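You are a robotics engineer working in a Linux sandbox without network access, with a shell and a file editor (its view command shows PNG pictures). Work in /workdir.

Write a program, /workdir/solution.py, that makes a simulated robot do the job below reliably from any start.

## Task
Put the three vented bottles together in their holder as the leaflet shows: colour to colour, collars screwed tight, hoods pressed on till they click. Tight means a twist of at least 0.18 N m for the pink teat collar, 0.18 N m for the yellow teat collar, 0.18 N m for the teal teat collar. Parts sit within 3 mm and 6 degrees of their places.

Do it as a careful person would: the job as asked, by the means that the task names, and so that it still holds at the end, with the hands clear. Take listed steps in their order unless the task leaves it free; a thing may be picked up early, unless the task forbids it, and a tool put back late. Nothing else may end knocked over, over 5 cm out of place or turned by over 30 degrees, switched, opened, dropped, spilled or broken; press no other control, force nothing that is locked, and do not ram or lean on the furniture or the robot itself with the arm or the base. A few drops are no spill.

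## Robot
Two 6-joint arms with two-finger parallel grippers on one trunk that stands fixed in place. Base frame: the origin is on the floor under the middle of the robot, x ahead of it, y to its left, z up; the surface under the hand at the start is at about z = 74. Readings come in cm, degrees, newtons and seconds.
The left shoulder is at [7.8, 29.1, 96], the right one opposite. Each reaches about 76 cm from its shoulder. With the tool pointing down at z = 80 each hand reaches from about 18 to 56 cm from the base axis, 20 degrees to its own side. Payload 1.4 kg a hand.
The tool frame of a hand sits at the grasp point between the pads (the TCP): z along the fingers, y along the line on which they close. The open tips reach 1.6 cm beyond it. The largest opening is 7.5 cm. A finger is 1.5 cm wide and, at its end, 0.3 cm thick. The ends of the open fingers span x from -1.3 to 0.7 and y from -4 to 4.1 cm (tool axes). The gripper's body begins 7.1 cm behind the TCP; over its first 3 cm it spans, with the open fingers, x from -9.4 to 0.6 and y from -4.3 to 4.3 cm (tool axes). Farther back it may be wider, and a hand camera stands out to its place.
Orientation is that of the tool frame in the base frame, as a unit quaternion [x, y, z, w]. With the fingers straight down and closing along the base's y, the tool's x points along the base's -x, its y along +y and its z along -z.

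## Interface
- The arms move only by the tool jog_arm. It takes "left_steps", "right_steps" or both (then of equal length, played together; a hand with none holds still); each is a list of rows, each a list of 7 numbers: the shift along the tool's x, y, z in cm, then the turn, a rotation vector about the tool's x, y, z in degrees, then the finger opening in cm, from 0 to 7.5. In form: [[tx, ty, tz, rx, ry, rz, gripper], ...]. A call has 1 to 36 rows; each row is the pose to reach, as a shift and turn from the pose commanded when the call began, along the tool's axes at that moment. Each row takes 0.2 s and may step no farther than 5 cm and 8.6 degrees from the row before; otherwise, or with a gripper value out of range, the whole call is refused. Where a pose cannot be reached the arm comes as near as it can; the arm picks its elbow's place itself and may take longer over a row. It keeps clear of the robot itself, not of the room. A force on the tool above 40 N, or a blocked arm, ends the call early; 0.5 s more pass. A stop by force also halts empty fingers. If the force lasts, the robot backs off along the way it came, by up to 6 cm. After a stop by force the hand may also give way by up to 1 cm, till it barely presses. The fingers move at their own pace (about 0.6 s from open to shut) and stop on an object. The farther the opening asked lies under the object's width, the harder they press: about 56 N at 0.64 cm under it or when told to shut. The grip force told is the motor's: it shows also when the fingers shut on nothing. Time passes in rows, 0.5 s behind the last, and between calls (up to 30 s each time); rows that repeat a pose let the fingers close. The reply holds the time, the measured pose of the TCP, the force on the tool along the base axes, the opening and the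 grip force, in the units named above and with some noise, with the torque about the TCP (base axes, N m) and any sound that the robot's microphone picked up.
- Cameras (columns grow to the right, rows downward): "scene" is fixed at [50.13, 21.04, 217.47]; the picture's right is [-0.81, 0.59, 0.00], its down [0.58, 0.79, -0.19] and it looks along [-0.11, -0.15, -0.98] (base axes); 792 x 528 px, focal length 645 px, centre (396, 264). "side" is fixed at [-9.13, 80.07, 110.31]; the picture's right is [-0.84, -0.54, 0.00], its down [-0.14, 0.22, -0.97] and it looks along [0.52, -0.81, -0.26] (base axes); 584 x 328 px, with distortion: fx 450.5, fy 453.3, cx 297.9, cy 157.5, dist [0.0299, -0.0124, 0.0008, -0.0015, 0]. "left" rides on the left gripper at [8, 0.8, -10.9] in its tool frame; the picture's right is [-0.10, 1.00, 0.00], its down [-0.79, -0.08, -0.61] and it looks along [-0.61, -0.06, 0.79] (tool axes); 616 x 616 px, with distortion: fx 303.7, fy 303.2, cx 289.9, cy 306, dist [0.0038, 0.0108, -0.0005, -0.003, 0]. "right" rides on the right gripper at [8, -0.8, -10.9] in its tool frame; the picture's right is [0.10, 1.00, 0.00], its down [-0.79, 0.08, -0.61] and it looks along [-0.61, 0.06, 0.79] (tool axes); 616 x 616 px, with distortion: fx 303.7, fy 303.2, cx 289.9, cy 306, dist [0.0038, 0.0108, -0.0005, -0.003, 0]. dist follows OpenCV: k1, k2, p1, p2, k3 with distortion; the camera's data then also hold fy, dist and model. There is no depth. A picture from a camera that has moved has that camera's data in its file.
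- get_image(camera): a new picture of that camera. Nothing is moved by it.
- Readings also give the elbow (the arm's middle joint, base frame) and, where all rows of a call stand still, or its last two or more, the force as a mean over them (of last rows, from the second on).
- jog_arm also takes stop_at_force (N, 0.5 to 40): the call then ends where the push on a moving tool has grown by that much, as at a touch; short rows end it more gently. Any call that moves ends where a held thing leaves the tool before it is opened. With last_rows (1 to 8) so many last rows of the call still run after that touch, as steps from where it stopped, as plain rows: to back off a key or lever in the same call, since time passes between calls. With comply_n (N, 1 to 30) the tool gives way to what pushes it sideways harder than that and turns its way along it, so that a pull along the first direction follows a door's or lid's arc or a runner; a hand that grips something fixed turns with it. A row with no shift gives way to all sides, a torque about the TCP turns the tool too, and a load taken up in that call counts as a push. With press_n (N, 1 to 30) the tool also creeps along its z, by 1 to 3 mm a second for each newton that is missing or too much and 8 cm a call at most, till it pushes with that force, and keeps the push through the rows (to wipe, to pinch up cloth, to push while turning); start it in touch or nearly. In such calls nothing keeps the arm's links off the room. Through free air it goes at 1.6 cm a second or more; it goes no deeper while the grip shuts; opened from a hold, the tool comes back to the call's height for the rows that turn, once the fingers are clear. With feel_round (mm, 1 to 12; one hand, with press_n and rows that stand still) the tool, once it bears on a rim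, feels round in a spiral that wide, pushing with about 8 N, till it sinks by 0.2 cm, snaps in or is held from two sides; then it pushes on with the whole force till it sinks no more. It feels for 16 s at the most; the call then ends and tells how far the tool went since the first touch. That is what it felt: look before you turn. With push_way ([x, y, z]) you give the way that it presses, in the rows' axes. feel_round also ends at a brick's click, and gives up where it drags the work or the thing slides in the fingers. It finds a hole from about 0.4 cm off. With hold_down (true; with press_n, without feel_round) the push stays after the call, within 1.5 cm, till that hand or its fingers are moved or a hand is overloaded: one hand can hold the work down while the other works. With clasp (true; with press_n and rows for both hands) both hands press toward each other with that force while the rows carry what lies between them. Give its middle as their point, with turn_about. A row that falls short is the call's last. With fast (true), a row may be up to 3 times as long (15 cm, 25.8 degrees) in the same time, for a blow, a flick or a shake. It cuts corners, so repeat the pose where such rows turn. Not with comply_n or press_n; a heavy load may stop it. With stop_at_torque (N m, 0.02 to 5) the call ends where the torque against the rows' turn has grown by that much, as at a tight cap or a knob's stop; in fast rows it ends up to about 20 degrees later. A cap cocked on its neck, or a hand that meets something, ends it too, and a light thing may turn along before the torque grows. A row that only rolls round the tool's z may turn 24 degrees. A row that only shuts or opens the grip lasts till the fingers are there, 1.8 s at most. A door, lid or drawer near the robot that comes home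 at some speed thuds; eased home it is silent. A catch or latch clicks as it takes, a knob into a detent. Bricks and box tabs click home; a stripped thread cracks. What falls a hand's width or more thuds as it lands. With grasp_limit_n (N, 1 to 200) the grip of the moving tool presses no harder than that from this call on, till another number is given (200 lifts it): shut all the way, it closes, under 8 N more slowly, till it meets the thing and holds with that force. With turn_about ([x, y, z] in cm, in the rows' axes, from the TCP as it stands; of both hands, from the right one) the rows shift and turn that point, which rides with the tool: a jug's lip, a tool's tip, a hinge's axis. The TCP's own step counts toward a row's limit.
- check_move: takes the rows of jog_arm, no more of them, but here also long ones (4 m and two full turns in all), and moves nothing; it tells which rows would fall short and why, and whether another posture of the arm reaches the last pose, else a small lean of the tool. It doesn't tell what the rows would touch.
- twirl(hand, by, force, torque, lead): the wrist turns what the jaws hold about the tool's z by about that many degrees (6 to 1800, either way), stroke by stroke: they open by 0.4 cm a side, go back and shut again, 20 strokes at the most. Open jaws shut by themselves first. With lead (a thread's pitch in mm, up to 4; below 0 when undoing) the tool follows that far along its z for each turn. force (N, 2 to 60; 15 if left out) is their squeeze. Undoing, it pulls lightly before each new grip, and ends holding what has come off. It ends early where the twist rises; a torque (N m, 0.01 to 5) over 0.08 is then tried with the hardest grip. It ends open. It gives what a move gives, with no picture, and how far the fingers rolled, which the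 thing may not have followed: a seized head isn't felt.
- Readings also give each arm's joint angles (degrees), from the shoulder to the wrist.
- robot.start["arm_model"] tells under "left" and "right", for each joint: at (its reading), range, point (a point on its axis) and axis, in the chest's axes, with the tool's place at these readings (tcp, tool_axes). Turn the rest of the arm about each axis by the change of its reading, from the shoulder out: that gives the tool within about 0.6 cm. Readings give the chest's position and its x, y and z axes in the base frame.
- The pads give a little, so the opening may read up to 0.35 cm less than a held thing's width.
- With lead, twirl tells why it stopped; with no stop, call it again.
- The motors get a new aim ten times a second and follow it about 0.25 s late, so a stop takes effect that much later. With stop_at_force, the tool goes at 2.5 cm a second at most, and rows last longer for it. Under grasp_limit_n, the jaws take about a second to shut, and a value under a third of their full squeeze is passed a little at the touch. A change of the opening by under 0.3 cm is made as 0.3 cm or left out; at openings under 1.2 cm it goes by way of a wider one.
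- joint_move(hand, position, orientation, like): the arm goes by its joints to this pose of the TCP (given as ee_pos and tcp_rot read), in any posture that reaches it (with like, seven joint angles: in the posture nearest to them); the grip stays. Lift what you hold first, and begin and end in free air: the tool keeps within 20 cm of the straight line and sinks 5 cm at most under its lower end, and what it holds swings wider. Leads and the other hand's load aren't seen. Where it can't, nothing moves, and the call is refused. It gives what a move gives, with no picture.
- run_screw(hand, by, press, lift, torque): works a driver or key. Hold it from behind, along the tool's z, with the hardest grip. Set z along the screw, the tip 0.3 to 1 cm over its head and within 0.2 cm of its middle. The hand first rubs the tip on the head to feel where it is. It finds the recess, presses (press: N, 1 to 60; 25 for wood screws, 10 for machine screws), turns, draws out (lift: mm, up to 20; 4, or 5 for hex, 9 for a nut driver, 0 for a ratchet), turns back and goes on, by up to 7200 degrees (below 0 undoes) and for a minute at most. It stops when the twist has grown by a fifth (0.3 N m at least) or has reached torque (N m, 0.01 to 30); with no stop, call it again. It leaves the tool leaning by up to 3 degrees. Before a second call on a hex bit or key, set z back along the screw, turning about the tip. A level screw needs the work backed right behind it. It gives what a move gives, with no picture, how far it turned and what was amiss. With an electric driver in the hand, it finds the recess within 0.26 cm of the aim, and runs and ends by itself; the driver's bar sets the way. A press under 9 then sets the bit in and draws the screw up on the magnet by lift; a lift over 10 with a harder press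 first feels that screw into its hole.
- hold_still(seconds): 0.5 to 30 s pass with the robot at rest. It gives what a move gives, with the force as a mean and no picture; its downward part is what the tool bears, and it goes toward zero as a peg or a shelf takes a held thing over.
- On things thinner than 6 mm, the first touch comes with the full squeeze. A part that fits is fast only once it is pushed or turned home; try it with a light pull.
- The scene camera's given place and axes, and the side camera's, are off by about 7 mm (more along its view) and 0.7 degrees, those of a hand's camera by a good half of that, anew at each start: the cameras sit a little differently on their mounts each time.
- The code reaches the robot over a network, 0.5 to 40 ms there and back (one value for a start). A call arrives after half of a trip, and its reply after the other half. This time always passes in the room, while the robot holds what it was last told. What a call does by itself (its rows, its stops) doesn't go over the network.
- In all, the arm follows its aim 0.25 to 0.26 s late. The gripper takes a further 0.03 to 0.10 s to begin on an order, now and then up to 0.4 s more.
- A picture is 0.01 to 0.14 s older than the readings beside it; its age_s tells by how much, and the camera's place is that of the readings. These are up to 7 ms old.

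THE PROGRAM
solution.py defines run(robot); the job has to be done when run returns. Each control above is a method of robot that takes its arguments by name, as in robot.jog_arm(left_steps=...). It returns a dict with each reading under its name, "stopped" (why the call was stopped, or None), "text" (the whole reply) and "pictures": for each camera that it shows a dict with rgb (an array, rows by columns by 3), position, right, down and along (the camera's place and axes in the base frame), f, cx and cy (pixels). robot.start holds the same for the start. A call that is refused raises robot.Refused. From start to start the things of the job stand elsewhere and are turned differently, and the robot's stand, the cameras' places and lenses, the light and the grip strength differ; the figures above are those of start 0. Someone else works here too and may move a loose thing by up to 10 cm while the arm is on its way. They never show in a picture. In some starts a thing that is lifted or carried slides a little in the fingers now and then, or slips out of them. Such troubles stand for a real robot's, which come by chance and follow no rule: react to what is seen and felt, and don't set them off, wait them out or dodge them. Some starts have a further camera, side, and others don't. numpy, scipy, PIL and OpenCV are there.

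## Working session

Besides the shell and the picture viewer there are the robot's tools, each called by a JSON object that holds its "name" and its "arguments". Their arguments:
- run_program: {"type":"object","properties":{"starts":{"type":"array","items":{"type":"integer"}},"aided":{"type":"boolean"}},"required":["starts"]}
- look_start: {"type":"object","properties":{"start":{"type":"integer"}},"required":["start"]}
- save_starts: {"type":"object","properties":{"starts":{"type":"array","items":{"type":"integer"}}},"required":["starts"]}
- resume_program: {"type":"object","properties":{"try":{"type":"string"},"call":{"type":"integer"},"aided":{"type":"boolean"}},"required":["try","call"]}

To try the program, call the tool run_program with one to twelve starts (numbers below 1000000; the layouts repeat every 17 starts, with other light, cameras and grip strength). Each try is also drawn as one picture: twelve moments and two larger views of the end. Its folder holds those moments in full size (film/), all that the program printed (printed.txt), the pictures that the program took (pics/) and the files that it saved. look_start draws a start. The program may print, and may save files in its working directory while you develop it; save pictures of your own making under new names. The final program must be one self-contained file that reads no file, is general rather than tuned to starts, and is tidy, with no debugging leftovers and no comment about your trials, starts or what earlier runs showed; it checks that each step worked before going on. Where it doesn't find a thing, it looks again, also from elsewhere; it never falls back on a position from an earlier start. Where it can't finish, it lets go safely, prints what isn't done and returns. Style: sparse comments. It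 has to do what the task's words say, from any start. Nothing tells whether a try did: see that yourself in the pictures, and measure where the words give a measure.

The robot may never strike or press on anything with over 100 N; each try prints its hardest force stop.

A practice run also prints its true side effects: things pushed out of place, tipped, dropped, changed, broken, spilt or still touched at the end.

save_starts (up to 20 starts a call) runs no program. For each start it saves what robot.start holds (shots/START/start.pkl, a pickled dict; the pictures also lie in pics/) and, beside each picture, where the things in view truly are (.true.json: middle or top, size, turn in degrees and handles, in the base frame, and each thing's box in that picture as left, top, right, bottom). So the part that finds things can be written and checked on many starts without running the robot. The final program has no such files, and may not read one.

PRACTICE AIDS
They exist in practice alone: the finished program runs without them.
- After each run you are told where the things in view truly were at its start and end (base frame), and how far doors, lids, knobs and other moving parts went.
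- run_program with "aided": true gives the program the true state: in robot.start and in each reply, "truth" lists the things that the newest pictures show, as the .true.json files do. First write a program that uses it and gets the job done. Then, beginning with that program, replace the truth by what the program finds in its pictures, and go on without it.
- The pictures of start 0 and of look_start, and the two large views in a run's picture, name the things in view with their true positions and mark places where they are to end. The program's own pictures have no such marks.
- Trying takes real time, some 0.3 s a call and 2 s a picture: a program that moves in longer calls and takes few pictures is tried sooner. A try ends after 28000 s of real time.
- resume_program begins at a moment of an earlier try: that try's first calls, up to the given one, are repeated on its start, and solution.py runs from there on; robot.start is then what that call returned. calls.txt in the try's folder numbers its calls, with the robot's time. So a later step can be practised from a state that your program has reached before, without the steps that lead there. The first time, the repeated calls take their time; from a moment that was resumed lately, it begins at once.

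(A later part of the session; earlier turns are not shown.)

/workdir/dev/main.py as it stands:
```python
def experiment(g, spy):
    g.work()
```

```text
Trying again: the right hand stopped short: out of reach.
[310]    TRUE teal teat collar [22.5, -21.1, 76.6] yaw -3.0 tilt 0 [74.0, 79.2]
[310]  left p [ 27.89  40.03 101.04] qerr [ 0.16  0.32 -0.14 -0.49 -0.33 -0.46] F [1.6 0.2 0. ] T [-0.03 -0.04  0.  ] w 7.46 0.0
[310]  right p [ 22.27 -21.44  79.53] qerr [0. 0. 0. 0. 0. 0.] F [0.5 0.5 1.7] T [-0.01  0.04  0.02] w 6.94 0.0
[311]    plan teal collar right [ 4.18 89.71 25.  ] 29.07 18.57
[311]       cross right [ 22.23 -21.41  82.38] [((0.0), 82)]
[313]    pick teal collar [ 0.02 -0.03  0.04] 0.74 ERR [0.04 0.05 0.14] tilt 0
[315] jog_arm right hand out of reach, approached as far as the arm can: row 2 (row 2: the arm would meet the robot's body; short by 0.9 cm and 0.0 degrees)
Trying again: the right hand stopped short: out of reach.
[316]    TRUE teal teat collar [22.5, -21.1, 76.6] yaw -3.0 tilt 0 [74.0, 79.2]
[316]  left p [ 27.87  40.03 101.04] qerr [ 0.09  0.3  -0.13 -0.47 -0.35 -0.35] F [1.4 0.  0.2] T [-0.02 -0.07  0.02] w 7.46 0.0
[316]  right p [ 22.18 -21.49  80.79] qerr [0. 0. 0. 0. 0. 0.] F [0.5 0.5 1.5] T [-0.04  0.02  0.02] w 6.94 0.0
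Traceback (most recent call last):
  File "solution.py", line 1533, in run
    try: experiment(rig, spy)
         ~~~~~~~~~~^^^^^^^^^^
  File "solution.py", line 1567, in experiment
    g.work()
    ~~~~~~^^
  File "solution.py", line 1449, in work
    self.persist(self.install, part)
    ~~~~~~~~~~~~^^^^^^^^^^^^^^^^^^^^
  File "solution.py", line 1438, in persist
    raise Trouble(f"gave up on the {part}")
<run_path>.Trouble: gave up on the teal collar

start 10: the program ran to its end; ended at 1015 s after 520 calls; force stops 0; side effects: none; picture: runs/020_start10/film.png
truly, at the start (base frame, cm): bottle holder middle [41.1, 3.3, 75.8], turned -85.0 degrees; pink vented bottle middle [42.7, 29.6, 79.2], turned -110.0 degrees; vent tube middle [52.1, 38.6, 80.2], turned -91.0 degrees; yellow vented bottle middle [34.5, 23.6, 79.2], turned -122.0 degrees; vent tube middle [52.0, 33.1, 80.2], turned -91.0 degrees; teal vented bottle middle [30.4, 36.6, 79.2], turned -41.0 degrees; vent tube middle [52.0, 27.6, 80.2], turned -91.0 degrees; pink teat collar middle [25.2, -28.8, 76.6], turned 9.0 degrees; pink bottle hood middle [50.6, -11.8, 76.3], turned -2.0 degrees; yellow teat collar middle [27.6, -13.9, 76.6], turned -23.0 degrees; yellow bottle hood middle [44.7, -32.7, 76.3], turned 23.0 degrees; teal teat collar middle [37.0, -18.0, 76.6], turned -34.0 degrees; teal bottle hood middle [54.6, -24.0, 76.3], turned 19.0 degrees; drying stand middle [52.0, 33.1, 78.8], turned -91.0 degrees; leaflet middle [73.6, -5.5, 87.3], turned -76.0 degrees
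truly, at the end (base frame, cm): bottle holder middle [41.1, 3.3, 75.8], turned -85.0 degrees; pink vented bottle middle [40.4, 11.3, 80.3], turned 165.0 degrees; vent tube middle [41.6, -4.6, 82.0], turned 168.0 degrees; yellow vented bottle middle [41.0, 3.3, 80.3], turned 163.0 degrees; vent tube middle [40.4, 11.3, 82.0], turned -165.0 degrees; teal vented bottle middle [41.7, -4.6, 80.3], turned -126.0 degrees; vent tube middle [41.1, 3.3, 82.0], turned 160.0 degrees; pink teat collar middle [40.4, 11.3, 86.9], turned 16.0 degrees; pink bottle hood middle [40.4, 11.3, 88.0], turned -29.0 degrees; yellow teat collar middle [41.0, 3.3, 86.9], turned 56.0 degrees; yellow bottle hood middle [41.0, 3.3, 88.0], turned 82.0 degrees; teal teat collar middle [41.7, -4.6, 86.9], turned 120.0 degrees; teal bottle hood middle [41.7, -4.6, 88.0], turned 67.0 degrees; drying stand middle [51.9, 33.2, 78.8], turned -91.0 degrees
  7.42 25.  ] 7.35 48.19
[485]       cross left [ 28.  40. 101.] [((0.0), 101)]
[486]       cross right [ 53.39 -23.89  81.71] [((0.0), 101)]
[488]    pick teal hood [ 0.69 -0.38  0.21] 1.0 ERR [0.51 0.1  0.21] tilt 0
[491]    grip [ 0.01 -0.11  0.18] 4.14
[492]       cross right [40.56 -5.6  93.39] [((1.1), 93), ((0.0), 95)]
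[494]       held teal hood [ 0.    0.02 -0.06] [-0.  0. -0.] [(0.63), (0.62), (0.19)] ERR [ 0.09  0.31 -0.1 ] tilt 1
[494]       holder [-0.02  0.24  0.38] 0.93
[494]       seat teal bottle [-0.12  0.01  0.08] [0. 0. 1.] 0.8 ERR [ 0.   -0.04  0.07] tilt 0
[494]    over teal hood [ 0.12 -0.19] 1.0 0.15 TRUE miss [ 0.1 -0.3] tilt 1 foot 90.6
[495]       settle [ 0.06 -0.04  0.18] [0. 0. 0. 0. 0. 0.]
[496]       settle [-0.05  0.   -0.07] [ 0.02  0.07  0.12 -0.1  -0.09 -0.01]
[497]       held teal hood [-0.   -0.01  0.  ] [-0.  0. -0.] [(0.65), (0.54), (0.24)] ERR [ 0.08  0.07 -0.17] tilt 1
[497]       holder [-0.04 -0.02 -0.02] 0.95
[497]       seat teal bottle [-0.13  0.01  0.09] [0. 0. 1.] 0.79 ERR [-0.01 -0.04  0.08] tilt 0
[497]    over teal hood [ 0.01 -0.  ] 0.93 0.22 TRUE miss [-0.1 -0.1] tilt 1 foot 90.6
[498]    down 0 0 -0.22 [-3.5 -1.8  0.2]
[499]    down 0 0 -0.11 [2.3 1.6 4.8]
[503]       holder [ 0.16 -0.09 -0.13] 0.99
[503]       seat teal bottle [-0.12  0.03  0.05] [0.01 0.   1.  ] 0.78 ERR [ 0.01 -0.02  0.04] tilt 0
[503]    check teal hood [-0.06 -0.08  0.18] 1.45 0.74 ERR [-0.   -0.08  0.08] tilt 0
[503] MARK press hood teal
[503]       cross right [41.12 -4.98 94.91] [((0.0), 95)]
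[505]       holder [-0.05  0.02 -0.1 ] 0.97
[505]       seat teal bottle [-0.09  0.07  0.05] [-0.  0.  1.] 0.85 ERR [0.01 0.01 0.04] tilt 0
[507]       settle [ 0.06 -0.05 -0.22] [0. 0. 0. 0. 0. 0.]
[509]    press 10 6.5 [ 0.  -0.6  4.4] [-0.03 -0.04  0.2 ] False
[510]    press 10 9.0 [ 0.6 -0.6  9.2] [-0.04 -0.08  0.09] False
[511]    press 10 11.5 [ 1.1 -0.1 11.1] [-0.07 -0.08  0.05] False
[512]    press 10 14.0 [ 0.9  0.9 12.3] [-0.07 -0.02  0.02] False
[513]    press 10 16.5 [ 0.1 -1.6 14.8] [-0.09 -0.02 -0.03] False
[514] jog_arm heard: snap
[514]    press 10 19.0 [-1.5 -1.1 17. ] [-0.06 -0.01 -0.06] True
[518]       holder [ 0.02 -0.05 -0.04] 1.0
[518]       seat teal bottle [-0.09  0.06 -0.03] [0. 0. 1.] 0.78 ERR [ 0.02  0.01 -0.04] tilt 0
[518]    check teal hood [-0.06 -0.05  0.01] 0.94 0.73 ERR [-0.01  0.    0.01] tilt 0
[518]       cross left [ 28.  40. 101.] [((0.0), 101)]
[519]       cross right [ 28. -40. 101.] [((0.0), 101)]

start 11: the program ran to its end; ended at 694 s after 353 calls; force stops 0; side effects: none; picture: runs/020_start11/film.png
truly, at the start (base frame, cm): bottle holder middle [37.4, 3.8, 75.8], turned -101.0 degrees; pink vented bottle middle [43.2, 35.8, 79.2], turned -133.0 degrees; vent tube middle [53.1, 38.7, 80.2], turned -78.0 degrees; yellow vented bottle middle [35.5, 21.0, 79.2], turned -81.0 degrees; vent tube middle [54.3, 33.3, 80.2], turned -78.0 degrees; teal vented bottle middle [29.6, 40.6, 79.2], turned -86.0 degrees; vent tube middle [55.5, 27.9, 80.2], turned -78.0 degrees; pink teat collar middle [41.8, -25.5, 76.6], turned -11.0 degrees; pink bottle hood middle [40.9, -15.4, 76.3], turned -5.0 degrees; yellow teat collar middle [26.4, -15.1, 76.6], turned 31.0 degrees; yellow bottle hood middle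 [48.9, -34.5, 76.3], turned -16.0 degrees; teal teat collar middle [22.6, -22.8, 76.6], turned 0.0 degrees; teal bottle hood middle [60.8, -13.8, 76.3], turned 13.0 degrees; drying stand middle [54.3, 33.3, 78.8], turned -78.0 degrees
truly, at the end (base frame, cm): bottle holder middle [37.4, 3.8, 75.8], turned -101.0 degrees; pink vented bottle middle [38.8, 11.8, 80.3], turned 102.0 degrees; vent tube middle [35.8, -4.3, 82.0], turned -88.0 degrees; yellow vented bottle middle [37.2, 3.8, 80.3], turned 173.0 degrees; vent tube middle [37.2, 3.8, 82.0], turned -157.0 degrees; teal vented bottle middle [35.8, -4.2, 80.3], turned -170.0 degrees; vent tube middle [38.8, 11.8, 82.0], turned -159.0 degrees; pink teat collar middle [38.8, 11.8, 86.9], turned 85.0 degrees; pink bottle hood middle [40.9, -15.4, 76.3], turned -5.0 degrees; yellow teat collar middle [37.2, 3.8, 86.9], turned 72.0 degrees; yellow bottle hood middle [48.9, -34.5, 76.3], turned -16.0 degrees; teal teat collar middle [22.6, -22.8, 76.6], turned 0.0 degrees; teal bottle hood middle [60.8, -13.8, 76.3], turned 13.0 degrees; drying stand middle [54.2, 33.3, 78.8], turned -78.0 degrees
1 -0.05] tilt 0
[341] jog_arm right hand out of reach, approached as far as the arm can: row 2 (row 2: the arm would meet the robot's body; short by 0.7 cm and 0.0 degrees)
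Trying again: the right hand stopped short: out of reach.
[342]    TRUE teal teat collar [22.6, -22.8, 76.6] yaw 0.0 tilt 0 [74.0, 79.2]
[342]  left p [ 27.92  40.02 101.1 ] qerr [ 0.24  0.31 -0.3  -0.33 -0.23 -0.24] F [2.  1.1 1.1] T [ 0.   -0.02 -0.02] w 7.5 0.1
[342]  right p [ 21.83 -24.23  81.63] qerr [0. 0. 0. 0. 0. 0.] F [-2.2  0.4  1.9] T [-0.05  0.05 -0.06] w 6.96 0.1
[343]    plan teal collar right [ 8.45 92.05 30.  ] 21.41 16.97
[343]       cross right [ 21.82 -24.31  82.19] [((0.0), 83)]
[345]    pick teal collar [ 0.02 -0.05  0.02] 0.83 ERR [-0.13  0.25 -0.03] tilt 0
[346] jog_arm right hand out of reach, approached as far as the arm can: row 1 (row 1: the arm would meet the robot's body; short by 0.5 cm and 0.0 degrees)
Trying again: the right hand stopped short: out of reach.
[347]    TRUE teal teat collar [22.6, -22.8, 76.6] yaw 0.0 tilt 0 [74.0, 79.2]
[347]  left p [ 27.91  40.03 101.07] qerr [ 0.22  0.35 -0.26 -0.32 -0.21 -0.24] F [2.2 1.4 1. ] T [ 0.   -0.06 -0.05] w 7.5 0.1
[347]  right p [ 21.81 -24.35  81.94] qerr [0. 0. 0. 0. 0. 0.] F [-0.9  1.1  0.3] T [-0.04  0.03  0.01] w 6.96 0.1
[348]    plan teal collar right [ 8.22 91.75 25.  ] 21.22 16.96
[348]       cross right [ 21.83 -24.29  82.25] [((0.0), 83)]
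[350]    pick teal collar [-0.02 -0.01 -0.02] 0.78 ERR [-0.15  0.25 -0.04] tilt 0
[351] jog_arm right hand out of reach, approached as far as the arm can: row 1 (row 1: the arm would meet the robot's body; short by 0.4 cm and 0.0 degrees)
Trying again: the right hand stopped short: out of reach.
[352]    TRUE teal teat collar [22.6, -22.8, 76.6] yaw 0.0 tilt 0 [74.0, 79.2]
[352]  left p [ 27.89  40.05 101.07] qerr [ 0.16  0.34 -0.26 -0.32 -0.24 -0.24] F [2.2 0.7 1.1] T [-0.03 -0.03 -0.04] w 7.5 0.0
[352]  right p [ 21.81 -24.29  81.91] qerr [0. 0. 0. 0. 0. 0.] F [ 0.9 -0.3  1.5] T [ 0.01  0.04 -0.03] w 6.96 0.1
Traceback (most recent call last):
  File "solution.py", line 1533, in run
    try: experiment(rig, spy)
         ~~~~~~~~~~^^^^^^^^^^
  File "solution.py", line 1567, in experiment
    g.work()
    ~~~~~~^^
  File "solution.py", line 1449, in work
    self.persist(self.install, part)
    ~~~~~~~~~~~~^^^^^^^^^^^^^^^^^^^^
  File "solution.py", line 1438, in persist
    raise Trouble(f"gave up on the {part}")
<run_path>.Trouble: gave up on the teal collar

start 12: the program ran to its end; ended at 1004 s after 501 calls; force stops 0; side effects: none; picture: runs/020_start12/film.png
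truly, at the start (base frame, cm): bottle holder middle [44.2, 2.2, 75.8], turned -111.0 degrees; pink vented bottle middle [37.6, 37.0, 79.2], turned -96.0 degrees; vent tube middle [57.6, 34.3, 80.2], turned -96.0 degrees; yellow vented bottle middle [29.5, 25.3, 79.2], turned -110.0 degrees; vent tube middle [57.0, 28.8, 80.2], turned -96.0 degrees; teal vented bottle middle [30.3, 39.3, 79.2], turned -88.0 degrees; vent tube middle [56.4, 23.4, 80.2], turned -96.0 degrees; pink teat collar middle [28.4, -33.9, 76.6], turned -20.0 degrees; pink bottle hood middle [47.8, -16.0, 76.3], turned 15.0 degrees; yellow teat collar middle [32.4, -17.0, 76.6], turned 1.0 degrees; yellow bottle hood middle [46.4, -32.3, 76.3], turned -1.0 degrees; teal teat collar middle [36.7, -24.1, 76.6], turned -9.0 degrees; teal bottle hood middle [55.6, -26.3, 76.3], turned -16.0 degrees; drying stand middle [57.0, 28.8, 78.8], turned -96.0 degrees
truly, at the end (base frame, cm): bottle holder middle [44.2, 2.2, 75.8], turned -111.0 degrees; pink vented bottle middle [47.0, 9.6, 80.3], turned 180.0 degrees; vent tube middle [46.9, 9.7, 82.0], turned -130.0 degrees; yellow vented bottle middle [44.1, 2.2, 80.3], turned 138.0 degrees; vent tube middle [44.1, 2.3, 82.0], turned 121.0 degrees; teal vented bottle middle [41.1, -5.2, 80.3], turned -129.0 degrees; vent tube middle [41.1, -5.2, 82.0], turned 160.0 degrees; pink teat collar middle [47.0, 9.6, 86.9], turned -162.0 degrees; pink bottle hood middle [47.0, 9.6, 88.0], turned 42.0 degrees; yellow teat collar middle [44.1, 2.2, 86.9], turned 94.0 degrees; yellow bottle hood middle [44.1, 2.2, 88.0], turned 34.0 degrees; teal teat collar middle [41.1, -5.2, 86.9], turned 105.0 degrees; teal bottle hood middle [41.1, -5.2, 88.0], turned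 6.0 degrees; drying stand middle [56.7, 29.1, 78.8], turned -96.0 degrees
teal hood [-0.01  0.08 -0.07] 1.0 ERR [ 0.76 -0.03 -0.07] tilt 0
[470]    grip [-0.   -0.15 -0.04] 4.22
[471]       cross right [40.25 -5.39 93.16] [((1.1), 93), ((0.0), 95)]
[473]       held teal hood [-0.14 -0.02 -0.03] [-0.  0. -0.] [(0.58), (0.57), (0.28)] ERR [ 0.22  0.05 -0.2 ] tilt 1
[473]       holder [0.02 0.04 0.21] 0.95
[473]       seat teal bottle [-0.13  0.01 -0.01] [0. 0. 1.] 0.81 ERR [ 0.12 -0.05 -0.02] tilt 0
[473]    over teal hood [ 0.02 -0.35] 1.0 0.07 TRUE miss [ 0.  -0.4] tilt 1 foot 90.6
[474]       settle [ 0.18 -0.02  0.19] [0. 0. 0. 0. 0. 0.]
[475]       settle [-0.09 -0.08 -0.36] [ 0.11 -0.01  0.25 -0.09  0.01  0.05]
[476]       settle [ 0.02 -0.    0.34] [ 0.12 -0.04 -0.18  0.24  0.03  0.09]
[477]       settle [ 0.1  -0.01 -0.16] [ 0.16  0.09  0.09 -0.05  0.11  0.14]
[478]       settle [-0.06  0.05 -0.08] [ 0.18  0.04 -0.1   0.28  0.    0.07]
[479]       held teal hood [ 0.01  0.01 -0.01] [-0.  0.  0.] [(0.59), (0.46), (0.26)] ERR [ 0.21  0.03 -0.2 ] tilt 0
[479]       holder [-0.01  0.01  0.08] 0.96
[479]       seat teal bottle [-0.13  0.02 -0.01] [0. 0. 1.] 0.81 ERR [ 0.12 -0.04 -0.02] tilt 0
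[479]    over teal hood [-0.04  0.04] 0.9 0.21 TRUE miss [-0.1  0. ] tilt 0 foot 90.6
[480]    down 0 0 0.06 [0.6 0.2 1.4]
[481]    down 0 0 -0.14 [-1.5 -0.9  2. ]
[485]       holder [ 0.06 -0.01  0.02] 0.99
[485]       seat teal bottle [-0.13  0.02  0.02] [0. 0. 1.] 0.79 ERR [ 0.13 -0.05  0.01] tilt 0
[485]    check teal hood [-0.    0.06  0.06] 0.55 0.72 ERR [ 0.16  0.03 -0.04] tilt 0
[485] MARK press hood teal
[485]       cross right [40.94 -5.08 94.91] [((0.0), 95)]
[487]       holder [ 0.1  -0.15 -0.37] 0.97
[487]       seat teal bottle [-0.11  0.   -0.05] [0. 0. 1.] 0.86 ERR [ 0.15 -0.05 -0.06] tilt 0
[489]       settle [0.04 0.03 0.  ] [0. 0. 0. 0. 0. 0.]
[491]    press 10 6.5 [-1.3 -1.4  7.4] [ 0.06  0.07 -0.17] False
[492]    press 10 9.0 [-2.1 -2.   9.8] [ 0.03  0.02 -0.24] False
[493]    press 10 11.5 [ 0.1  0.1 12.9] [ 0.02  0.04 -0.28] False
[494]    press 10 14.0 [-2.6 -2.3 14.2] [ 0.02  0.07 -0.34] False
[495] jog_arm heard: snap
[495]    press 10 16.5 [ 0.6  1.  17.5] [ 0.    0.05 -0.36] True
[499]       holder [-0.1   0.2   0.23] 0.86
[499]       seat teal bottle [-0.08  0.01 -0.03] [0. 0. 1.] 0.77 ERR [ 0.15 -0.04 -0.04] tilt 0
[499]    check teal hood [ 0.04  0.   -0.19] 0.59 0.77 ERR [ 0.2  -0.01 -0.19] tilt 0
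[499]       cross left [ 28.  40. 101.] [((0.0), 101)]
[500]       cross right [ 28. -40. 101.] [((0.0), 101)]

start 13: the program ran to its end; ended at 259 s after 137 calls; force stops 0; side effects: none; picture: runs/020_start13/film.png
truly, at the start (base frame, cm): bottle holder middle [41.8, 5.5, 75.8], turned -108.0 degrees; pink vented bottle middle [42.1, 35.9, 79.2], turned -151.0 degrees; vent tube middle [59.0, 37.0, 80.2], turned -73.0 degrees; yellow vented bottle middle [33.0, 24.1, 79.2], turned -80.0 degrees; vent tube middle [60.6, 31.7, 80.2], turned -73.0 degrees; teal vented bottle middle [26.0, 32.3, 79.2], turned -44.0 degrees; vent tube middle [62.2, 26.5, 80.2], turned -73.0 degrees; pink teat collar middle [29.5, -31.6, 76.6], turned 13.0 degrees; pink bottle hood middle [50.0, -17.6, 76.3], turned 13.0 degrees; yellow teat collar middle [27.9, -16.4, 76.6], turned 9.0 degrees; yellow bottle hood middle [44.6, -35.9, 76.3], turned 38.0 degrees; teal teat collar middle [38.3, -18.4, 76.6], turned -28.0 degrees; teal bottle hood middle [40.6, -26.0, 76.3], turned 4.0 degrees; drying stand middle [60.6, 31.7, 78.8], turned -73.0 degrees; leaflet middle [69.4, -6.8, 87.3], turned -76.0 degrees
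truly, at the end (base frame, cm): bottle holder middle [41.8, 5.5, 75.8], turned -108.0 degrees; pink vented bottle middle [42.1, 35.9, 79.2], turned -151.0 degrees; vent tube middle [59.0, 37.0, 80.2], turned -73.0 degrees; yellow vented bottle middle [33.0, 24.1, 79.2], turned -80.0 degrees; vent tube middle [60.6, 31.7, 80.2], turned -73.0 degrees; teal vented bottle middle [26.0, 32.3, 79.2], turned -44.0 degrees; vent tube middle [62.2, 26.5, 80.2], turned -73.0 degrees; pink teat collar middle [29.5, -31.6, 76.6], turned 13.0 degrees; pink bottle hood middle [50.0, -17.6, 76.3], turned 13.0 degrees; yellow teat collar middle [27.9, -16.4, 76.6], turned 9.0 degrees; yellow bottle hood middle [44.6, -35.9, 76.3], turned 38.0 degrees; teal teat collar middle [38.3, -18.4, 76.6], turned -28.0 degrees; teal bottle hood middle [40.6, -26.0, 76.3], turned 4.0 degrees; drying stand middle [60.6, 31.7, 78.8], turned -73.0 degrees
0), (0.98), (1.0)] ERR [ 0.01 -0.3   0.  ] tilt 0
[134]       cross right [ 26.98 -16.89 103.  ] [((0.0), 103)]
[136]       at pink bottle [41.76 37.45 74.  ] [(0.76), (0.88), (0.89), (0.91), (0.88), (0.98)] ERR [ 0.12  0.15 -0.01] tilt 0
[136]       at yellow bottle [32.6  25.66 74.  ] [(0.84), (0.76), (0.78), (0.92)] ERR [-0.01  0.21 -0.01] tilt 0
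[136]       at teal bottle None [(0.69)] 
[136]       at vent for the pink bottle [61.54 27.91 75.2 ] [(0.61), (0.73), (0.65), (0.67), (0.71), (0.67)] ERR [-0.25 -0.08  0.02] tilt 0
[136]       at vent for the yellow bottle [59.97 33.09 75.2 ] [(0.65), (0.77), (0.76), (0.64)] ERR [-0.2  -0.09  0.02] tilt 0
[136]       at vent for the teal bottle [58.5  38.51 75.2 ] [(0.66), (0.68), (0.73)] ERR [-0.04  0.04  0.02] tilt 0
[136]       at pink collar [ 29.37 -30.43  74.  ] [(0.81), (0.87), (0.87), (0.71), (0.7), (0.72)] ERR [-0.01 -0.17 -0.02] tilt 0
[136]       at yellow collar [ 27.69 -15.14  74.  ] [(0.86), (0.91), (0.65), (0.74), (0.72), (0.74), (0.64)] ERR [-0.02 -0.07 -0.02] tilt 0
[136]       at teal collar [ 38.12 -17.14  74.  ] [(0.61), (0.88), (0.83), (0.68), (0.68), (0.57), (0.64), (0.77), (0.71)] ERR [-0.   -0.11 -0.02] tilt 0
[136]       at pink hood [ 49.81 -16.4   74.  ] [(1.0), (1.0), (1.0), (1.0), (1.0), (0.93), (0.96), (0.97), (0.92), (0.97), (0.97), (0.96)] ERR [-0.01 -0.23  0.  ] tilt 0
[136]       at yellow hood [ 44.61 -35.    74.  ] [(1.0), (0.94), (0.99), (1.0), (1.0), (1.0)] ERR [ 0.1 -0.5  0. ] tilt 0
[136]       at teal hood [ 40.44 -24.88  74.  ] [(1.0), (0.88), (0.86), (1.0), (0.98), (0.95), (1.0), (0.98), (1.0), (0.99)] ERR [-0.01 -0.27  0.  ] tilt 0
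Trying again: the teal bottle is nowhere to be seen.
[137]    TRUE teal vented bottle [26.0, 32.3, 79.2] yaw -44.0 tilt 0 [74.0, 84.4]
[137]  left p [ 27.87  40.21 100.85] qerr [-0.14  0.87 -0.49  0.42 -0.31 -0.65] F [2.7 0.8 0.6] T [-0.04  0.01 -0.06] w 7.5 0.0
[137]  right p [ 27.12 -16.86 103.12] qerr [-0.47  0.81 -1.08 -0.26 -0.63  0.58] F [0.6 0.9 1.8] T [ 0.05  0.03 -0.04] w 7.5 0.0
Traceback (most recent call last):
  File "solution.py", line 1533, in run
    try: experiment(rig, spy)
         ~~~~~~~~~~^^^^^^^^^^
  File "solution.py", line 1567, in experiment
    g.work()
    ~~~~~~^^
  File "solution.py", line 1449, in work
    self.persist(self.install, part)
    ~~~~~~~~~~~~^^^^^^^^^^^^^^^^^^^^
  File "solution.py", line 1438, in persist
    raise Trouble(f"gave up on the {part}")
<run_path>.Trouble: gave up on the teal bottle
```

```bash
cd /workdir; ls; ls dev; wc -l dev/p*.py dev/main.py dev/dbg.py; ls runs | tail -30
```

```text
__pycache__
dev
pics
runs
shots
solution.py
start0
view
dbg.py
ed.py
load.py
main.py
mk.sh
mont.py
mount.pkl
old
p1_geom.py
p2_view.py
p3_holder.py
p4_arm.py
p5_rig.py
p6_parts.py
p7_scene.py
p8_job.py
pfit.py
t_a.py
t_det.py
t_held.py
t_pf.py
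t_plan.py
t_seat.py
t_show.py
   58 dev/p1_geom.py
  125 dev/p2_view.py
   78 dev/p3_holder.py
  196 dev/p4_arm.py
  159 dev/p5_rig.py
  267 dev/p6_parts.py
  260 dev/p7_scene.py
  315 dev/p8_job.py
   48 dev/pfit.py
    2 dev/main.py
  107 dev/dbg.py
 1615 total
004_start0
006_start0
007_start0
008_start0
009_start0
010_start0
011_start0
012_start0
013_start0
014_start0
015_start0
016_start0
017_start0
018_start0
019_start1
019_start2
019_start3
019_start4
020_start1
020_start10
020_start11
020_start12
020_start13
020_start2
020_start4
020_start5
020_start6
020_start7
020_start8
020_start9
```

```bash
cd /workdir/dev; cat p1_geom.py p2_view.py p3_holder.py
```

```text
"""Assembles three vented baby bottles in their holder: bottles, vent tubes, collars, hoods."""
import copy
import itertools
from typing import NamedTuple

import cv2
import numpy as np
from scipy.ndimage import gaussian_filter1d
from scipy.optimize import least_squares
from scipy.spatial.transform import Rotation

TABLE = 74.0
COLOURS = ("pink", "yellow", "teal")
UP = np.array([0.0, 0.0, 1.0])
OPEN = 7.5


class Trouble(Exception):
    """A step did not work out."""


def rot(vector):
    return cv2.Rodrigues(np.radians(np.asarray(vector, float)))[0]


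def rotvec(matrix):
    return Rotation.from_matrix(matrix).as_rotvec(degrees=True)


def unit(vector):
    return vector / np.linalg.norm(vector, axis=-1, keepdims=True)


def wrap(angle):
    return (angle + 180.0) % 360.0 - 180.0


def bearing(vector):
    return float(np.degrees(np.arctan2(vector[1], vector[0])))


def attitude(heading, lean):
    """Tool pointing down with level jaws, its tip leaning towards the heading."""
    return rot([0, 0, heading]) @ rot([0, -lean, 0]) @ np.diag([-1.0, 1.0, -1.0])


def heading_of(axes):
    return bearing(axes[:, 1]) - 90.0


def upright(axis):
    """The smallest turn that takes the vertical to this axis."""
    return rot(unit(np.array([-axis[1], axis[0] + 1e-12, 0])) * tilt_of(axis))


def tilt_of(axis):
    return float(np.degrees(np.arccos(np.clip(axis[2], -1, 1))))


# ---------------------------------------------------------------- pictures

def ramp(value, low, high):
    return np.clip((value - low) / (high - low), 0, 1)


class View:
    """One picture, with its colour maps and the pose of its camera."""

    def __init__(self, picture):
        self.rgb = cv2.GaussianBlur(picture["rgb"].astype(np.float32), (0, 0), 0.6)
        self.size = np.array(self.rgb.shape[1::-1])
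        self.position = np.array(picture["position"], float)
        axes = np.array([picture["right"], picture["down"], picture["along"]], float).T
        self.axes = Rotation.from_matrix(axes).as_matrix()
        self.focal = np.array([picture["f"], picture.get("fy", picture["f"])], float)
        self.centre = np.array([picture["cx"], picture["cy"]], float)
        self.dist = np.array(picture.get("dist", [0] * 5), float)
        self.hidden = np.zeros(self.rgb.shape[:2], np.float32)
        hsv = cv2.cvtColor(cv2.GaussianBlur(self.rgb, (0, 0), 0.7) / 255, cv2.COLOR_RGB2HSV)
        hue, sat, val = hsv[..., 0], hsv[..., 1], hsv[..., 2]
        red = wrap(hue)
        lit = ramp(val, 0.06, 0.12)
        yellowness = (np.minimum(red, 50) - 30) / 10 + (sat - 0.6) / 0.2
        self.maps = {
            "pink": ramp(red, -50, -40) * ramp(red, 14, 6) * ramp(sat, 0.16, 0.28) * lit,
            "yellow": ramp(yellowness, 1.0, 1.6) * ramp(red, 30, 34) * ramp(red, 70, 60) * lit,
            "teal": ramp(hue, 110, 140) * ramp(hue, 192, 186) * ramp(sat, 0.2, 0.35) * lit,
            "blue": ramp(hue, 184, 192) * ramp(hue, 235, 225) * ramp(sat, 0.2, 0.35) * lit,
            "pale": ramp(sat, 0.45, 0.33) * ramp(val, 0.2, 0.3),
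            "wood": ramp(red, 12, 18) * ramp(red, 46, 42) * ramp(sat, 0.25, 0.35),
        }

    def project(self, points, position=None, axes=None):
        local = (points - (self.position if position is None else position)) @ (self.axes if axes is None else axes)
        depth = np.maximum(local[..., 2], 0.5)
        x, y = np.clip(local[..., 0] / depth, -3, 3), np.clip(local[..., 1] / depth, -3, 3)
        r, (k1, k2, p1, p2, k3) = x * x + y * y, self.dist
        gain = 1 + r * (k1 + r * (k2 + r * k3))
        bent = np.stack([x * gain + 2 * p1 * x * y + p2 * (r + 2 * x * x),
                         y * gain + p1 * (r + 2 * y * y) + 2 * p2 * x * y], -1)
        return bent * self.focal + self.centre

    def ground(self, pixel, height):
        """Where the ray through a pixel comes down to this height, or None."""
        ray = self.axes @ np.r_[(pixel - self.centre) / self.focal, 1]
        return self.position + ray * (height - self.position[2]) / ray[2] if unit(ray)[2] < -0.2 else None

    def sample(self, image, pixels):
        grid = pixels.reshape(-1, pixels.shape[-2], 2).astype(np.float32)
        values = cv2.remap(image, grid, None, cv2.INTER_LINEAR, borderMode=cv2.BORDER_REPLICATE)
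        return values.reshape(pixels.shape[:-1] + image.shape[2:])

    def visible(self, pixels):
        inside = ((pixels > 3) & (pixels < self.size - 4)).all(-1)
        return inside & (self.sample(self.hidden, pixels) < 0.01)

    def edges(self, pixels, normals, colour, reach):
        """Offset along each outward normal to where the colour ends, and the strength of that edge."""
        steps = np.arange(-reach - 2.5, reach + 2.51, 0.25)
        line = pixels[:, None] + steps[None, :, None] * normals[:, None]
        slope = np.linalg.norm(gaussian_filter1d(self.sample(self.rgb, line), 2.5, axis=1, order=1), axis=2) * 4
        score = slope[:, 10:-10]
        if colour:
            share = self.sample(self.maps[colour], line)
            score = score * np.clip(share[:, :-20] - share[:, 20:], 0, 1) ** 0.5
        steps = steps[10:-10]
        best = (score * np.exp(-0.5 * (steps / reach) ** 2)).argmax(1)
        rows = np.arange(len(best))
        for _ in range(4):
            near = np.clip(best[:, None] + [0, -1, 1], 0, len(steps) - 1)
            best = near[rows, slope[rows[:, None], near + 10].argmax(1)]
        before, peak, after = (slope[rows, best + 10 + k] for k in (-1, 0, 1))
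        fine = np.clip(0.5 * (before - after) / np.minimum(before - 2 * peak + after, -1e-6), -0.5, 0.5)
        strength = np.where((best > 0) & (best < len(steps) - 1), score[rows, best], 0)
        return steps[best] + 0.25 * fine, strength


def circle(radius, height, angles):
    return np.stack([radius * np.cos(angles), radius * np.sin(angles), np.full(len(angles), height)], -1)


def fit_outline(view, outline, place, start, spread, reaches):
    """Fits the pose parameters of a model to the edges in a picture.

    outline(x) lists (points, tangents, outward directions, colour) in the model's frame, and
    place(x, points) gives their pixels. Returns the parameters, their covariance, the share of
    the visible outline that lies on edges, and the share that is visible.
    """
    x, spread = np.array(start, float), np.array(spread, float)
    information, matched, shown = np.diag(spread ** -2), 0.0, 0.0
    for reach in reaches:
        points, targets, normals, found, seen = [], [], [], [], []
        for where, tangent, outward, colour in outline(x):
            pixels = place(x, where)
            along = place(x, where + 0.01 * tangent) - pixels
            normal = unit(along[:, ::-1] * [1, -1] + 1e-12)
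            normal *= np.where(((place(x, where + 0.01 * outward) - pixels) * normal).sum(1) < 0, -1, 1)[:, None]
            colour = None if colour == "pale" and reach < 3.5 else colour
            offset, strength = view.edges(pixels, normal, colour, reach)
            target = pixels + offset[:, None] * normal
            clear = view.visible(pixels) & view.visible(target)
            points.append(where)
            targets.append(target)
            normals.append(normal)
            seen.append(clear)
            found.append(clear & (strength > 3) & (colour is not None or reach < 5))
        points, targets, normals, found, seen = map(np.concatenate, (points, targets, normals, found, seen))
        if found.sum() < 10:
            return x, np.diag(spread ** 2), 0.0, seen.mean()
        points, targets, normals = points[found], targets[found], normals[found]

        def misfit(trial):
            return ((place(trial, points) - targets) * normals).sum(1)

        slopes = np.stack([(misfit(x + 1e-3 * step) - misfit(x)) / 1e-3 for step in np.eye(len(x))], 1)
        for _ in range(6):
            miss = misfit(x)
            weight = 1 / (1 + (miss / max(0.5, reach / 4)) ** 2) / max(1.0, reach / 3) ** 2
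            information = slopes.T @ (slopes * weight[:, None]) + np.diag(spread ** -2)
            x = x - np.linalg.solve(information, slopes.T @ (weight * miss) + (x - start) / spread ** 2)
        matched, shown = (np.abs(misfit(x)) < 1.2).sum() / seen.sum(), seen.mean()
    return x, np.linalg.inv(information), matched, shown


# ---------------------------------------------------------------- the holder

HOLDER_TOP = TABLE + 3.7
HOLE_AT = dict(zip(COLOURS, (-8.0, 0.0, 8.0)))
RING = (2.82, 3.43)


def holder_outline():
    angles = np.radians(np.arange(0, 360, 6))
    radial, tangent = circle(1, 0, angles), circle(1, 0, angles + np.pi / 2)
    outline = [(circle(radius, 0, angles) + [at, 0, 0], tangent, side * radial, colour)
               for colour, at in HOLE_AT.items() for radius, side in zip(RING, (-1, 1))]
    for half, along, across, count in ((11.5, [1, 0, 0], [0, 4.0, 0], 30), (3.5, [0, 1, 0], [12.0, 0, 0], 12)):
        run = np.linspace(-half, half, count)[:, None] * along
        for side in (-1, 1):
            out = np.tile(side * np.array(across), (count, 1))
            outline.append((run + out, np.tile(along, (count, 1)), out, None))
    return outline


HOLDER_OUTLINE = holder_outline()


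def on_holder(holder, points):
    """Base coordinates of points given from the middle of the holder's top; holder is (x, y, yaw)."""
    return np.asarray(points, float) @ rot([0, 0, holder[2]]).T + [holder[0], holder[1], HOLDER_TOP]


def fit_holder(view, guess, reaches, needed):
    """Refines the holder's pose; the quality suffers if less than the needed share of it is in sight."""
    holder, _, matched, shown = fit_outline(view, lambda x: HOLDER_OUTLINE, lambda x, p: view.project(on_holder(x, p)),
                                            guess, [3, 3, 15], reaches)
    return holder, matched * min(1, shown / needed)


def find_holder(view):
    """Looks for the three coloured rings in a row, anywhere on the table."""
    cell = 0.25
    xs, ys = np.arange(15, 75, cell), np.arange(-40, 40, cell)
    grid = np.stack([*np.meshgrid(xs, ys, indexing="ij"), np.full((len(xs), len(ys)), HOLDER_TOP)], -1)
    pixels = view.project(grid)
    radius = np.hypot(*np.mgrid[-18:19, -18:19]) * cell
    ring, beside = np.abs(radius - 3.1) < 0.35, (np.abs(radius - 4.1) < 0.3) | (np.abs(radius - 2.0) < 0.3)
    kernel = (ring / ring.sum() - beside / beside.sum()).astype(np.float32)
    rings = {c: cv2.dilate(cv2.filter2D(view.sample(view.maps[c], pixels), -1, kernel), np.ones((3, 3)))
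             for c in COLOURS}
    trials = []
    for yaw in range(-180, 180, 2):
        total = 0
        for colour, at in HOLE_AT.items():
            shift = np.round(-at / cell * rot([0, 0, yaw])[:2, 0]).astype(int)
            total = total + np.sqrt(np.maximum(np.roll(rings[colour], shift, (0, 1)), 0))
        i, j = np.unravel_index(total.argmax(), total.shape)
        trials.append((total[i, j], xs[i], ys[j], yaw))
    holder, quality = fit_holder(view, max(trials)[1:], (4, 3, 2), 0.4)
    return holder if quality > 0.45 else None


def camera_from_holder(view, holder, slack):
    """The camera's true pose from the holder's outline; slack is how far off its aim may be, in degrees."""
    angles = np.radians(np.arange(0, 360, 12))
    rings = {c: on_holder(holder, circle(3.12, 0, angles) + [at, 0, 0]) for c, at in HOLE_AT.items()}
    soft = {c: cv2.GaussianBlur(view.maps[c], (0, 0), 1.5) - cv2.GaussianBlur(view.maps[c], (0, 0), 8) for c in COLOURS}
    aims = [[a, b, 0] for a in np.arange(-slack, slack + 0.1, 0.6) for b in np.arange(-slack, slack + 0.1, 0.6)]
    scores = [sum(view.sample(soft[c], view.project(rings[c], axes=view.axes @ rot(aim))).sum() for c in COLOURS)
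              for aim in aims]
    aimed = view.axes @ rot(aims[int(np.argmax(scores))])
    middle = on_holder(holder, [0, 0, 0])

    def pose(x):
        return middle + rot(x[3:]) @ (view.position - middle) + x[:3], rot(x[3:]) @ aimed

    x, cover, matched, shown = fit_outline(view, lambda x: HOLDER_OUTLINE,
                                           lambda x, p: view.project(on_holder(holder, p), *pose(x)),
                                           np.zeros(6), [3, 3, 3, 8, 8, 8], (14, 10, 7, 4, 3, 2, 2))
    return (*pose(x), cover) if matched > 0.6 and shown > 0.55 else None
```

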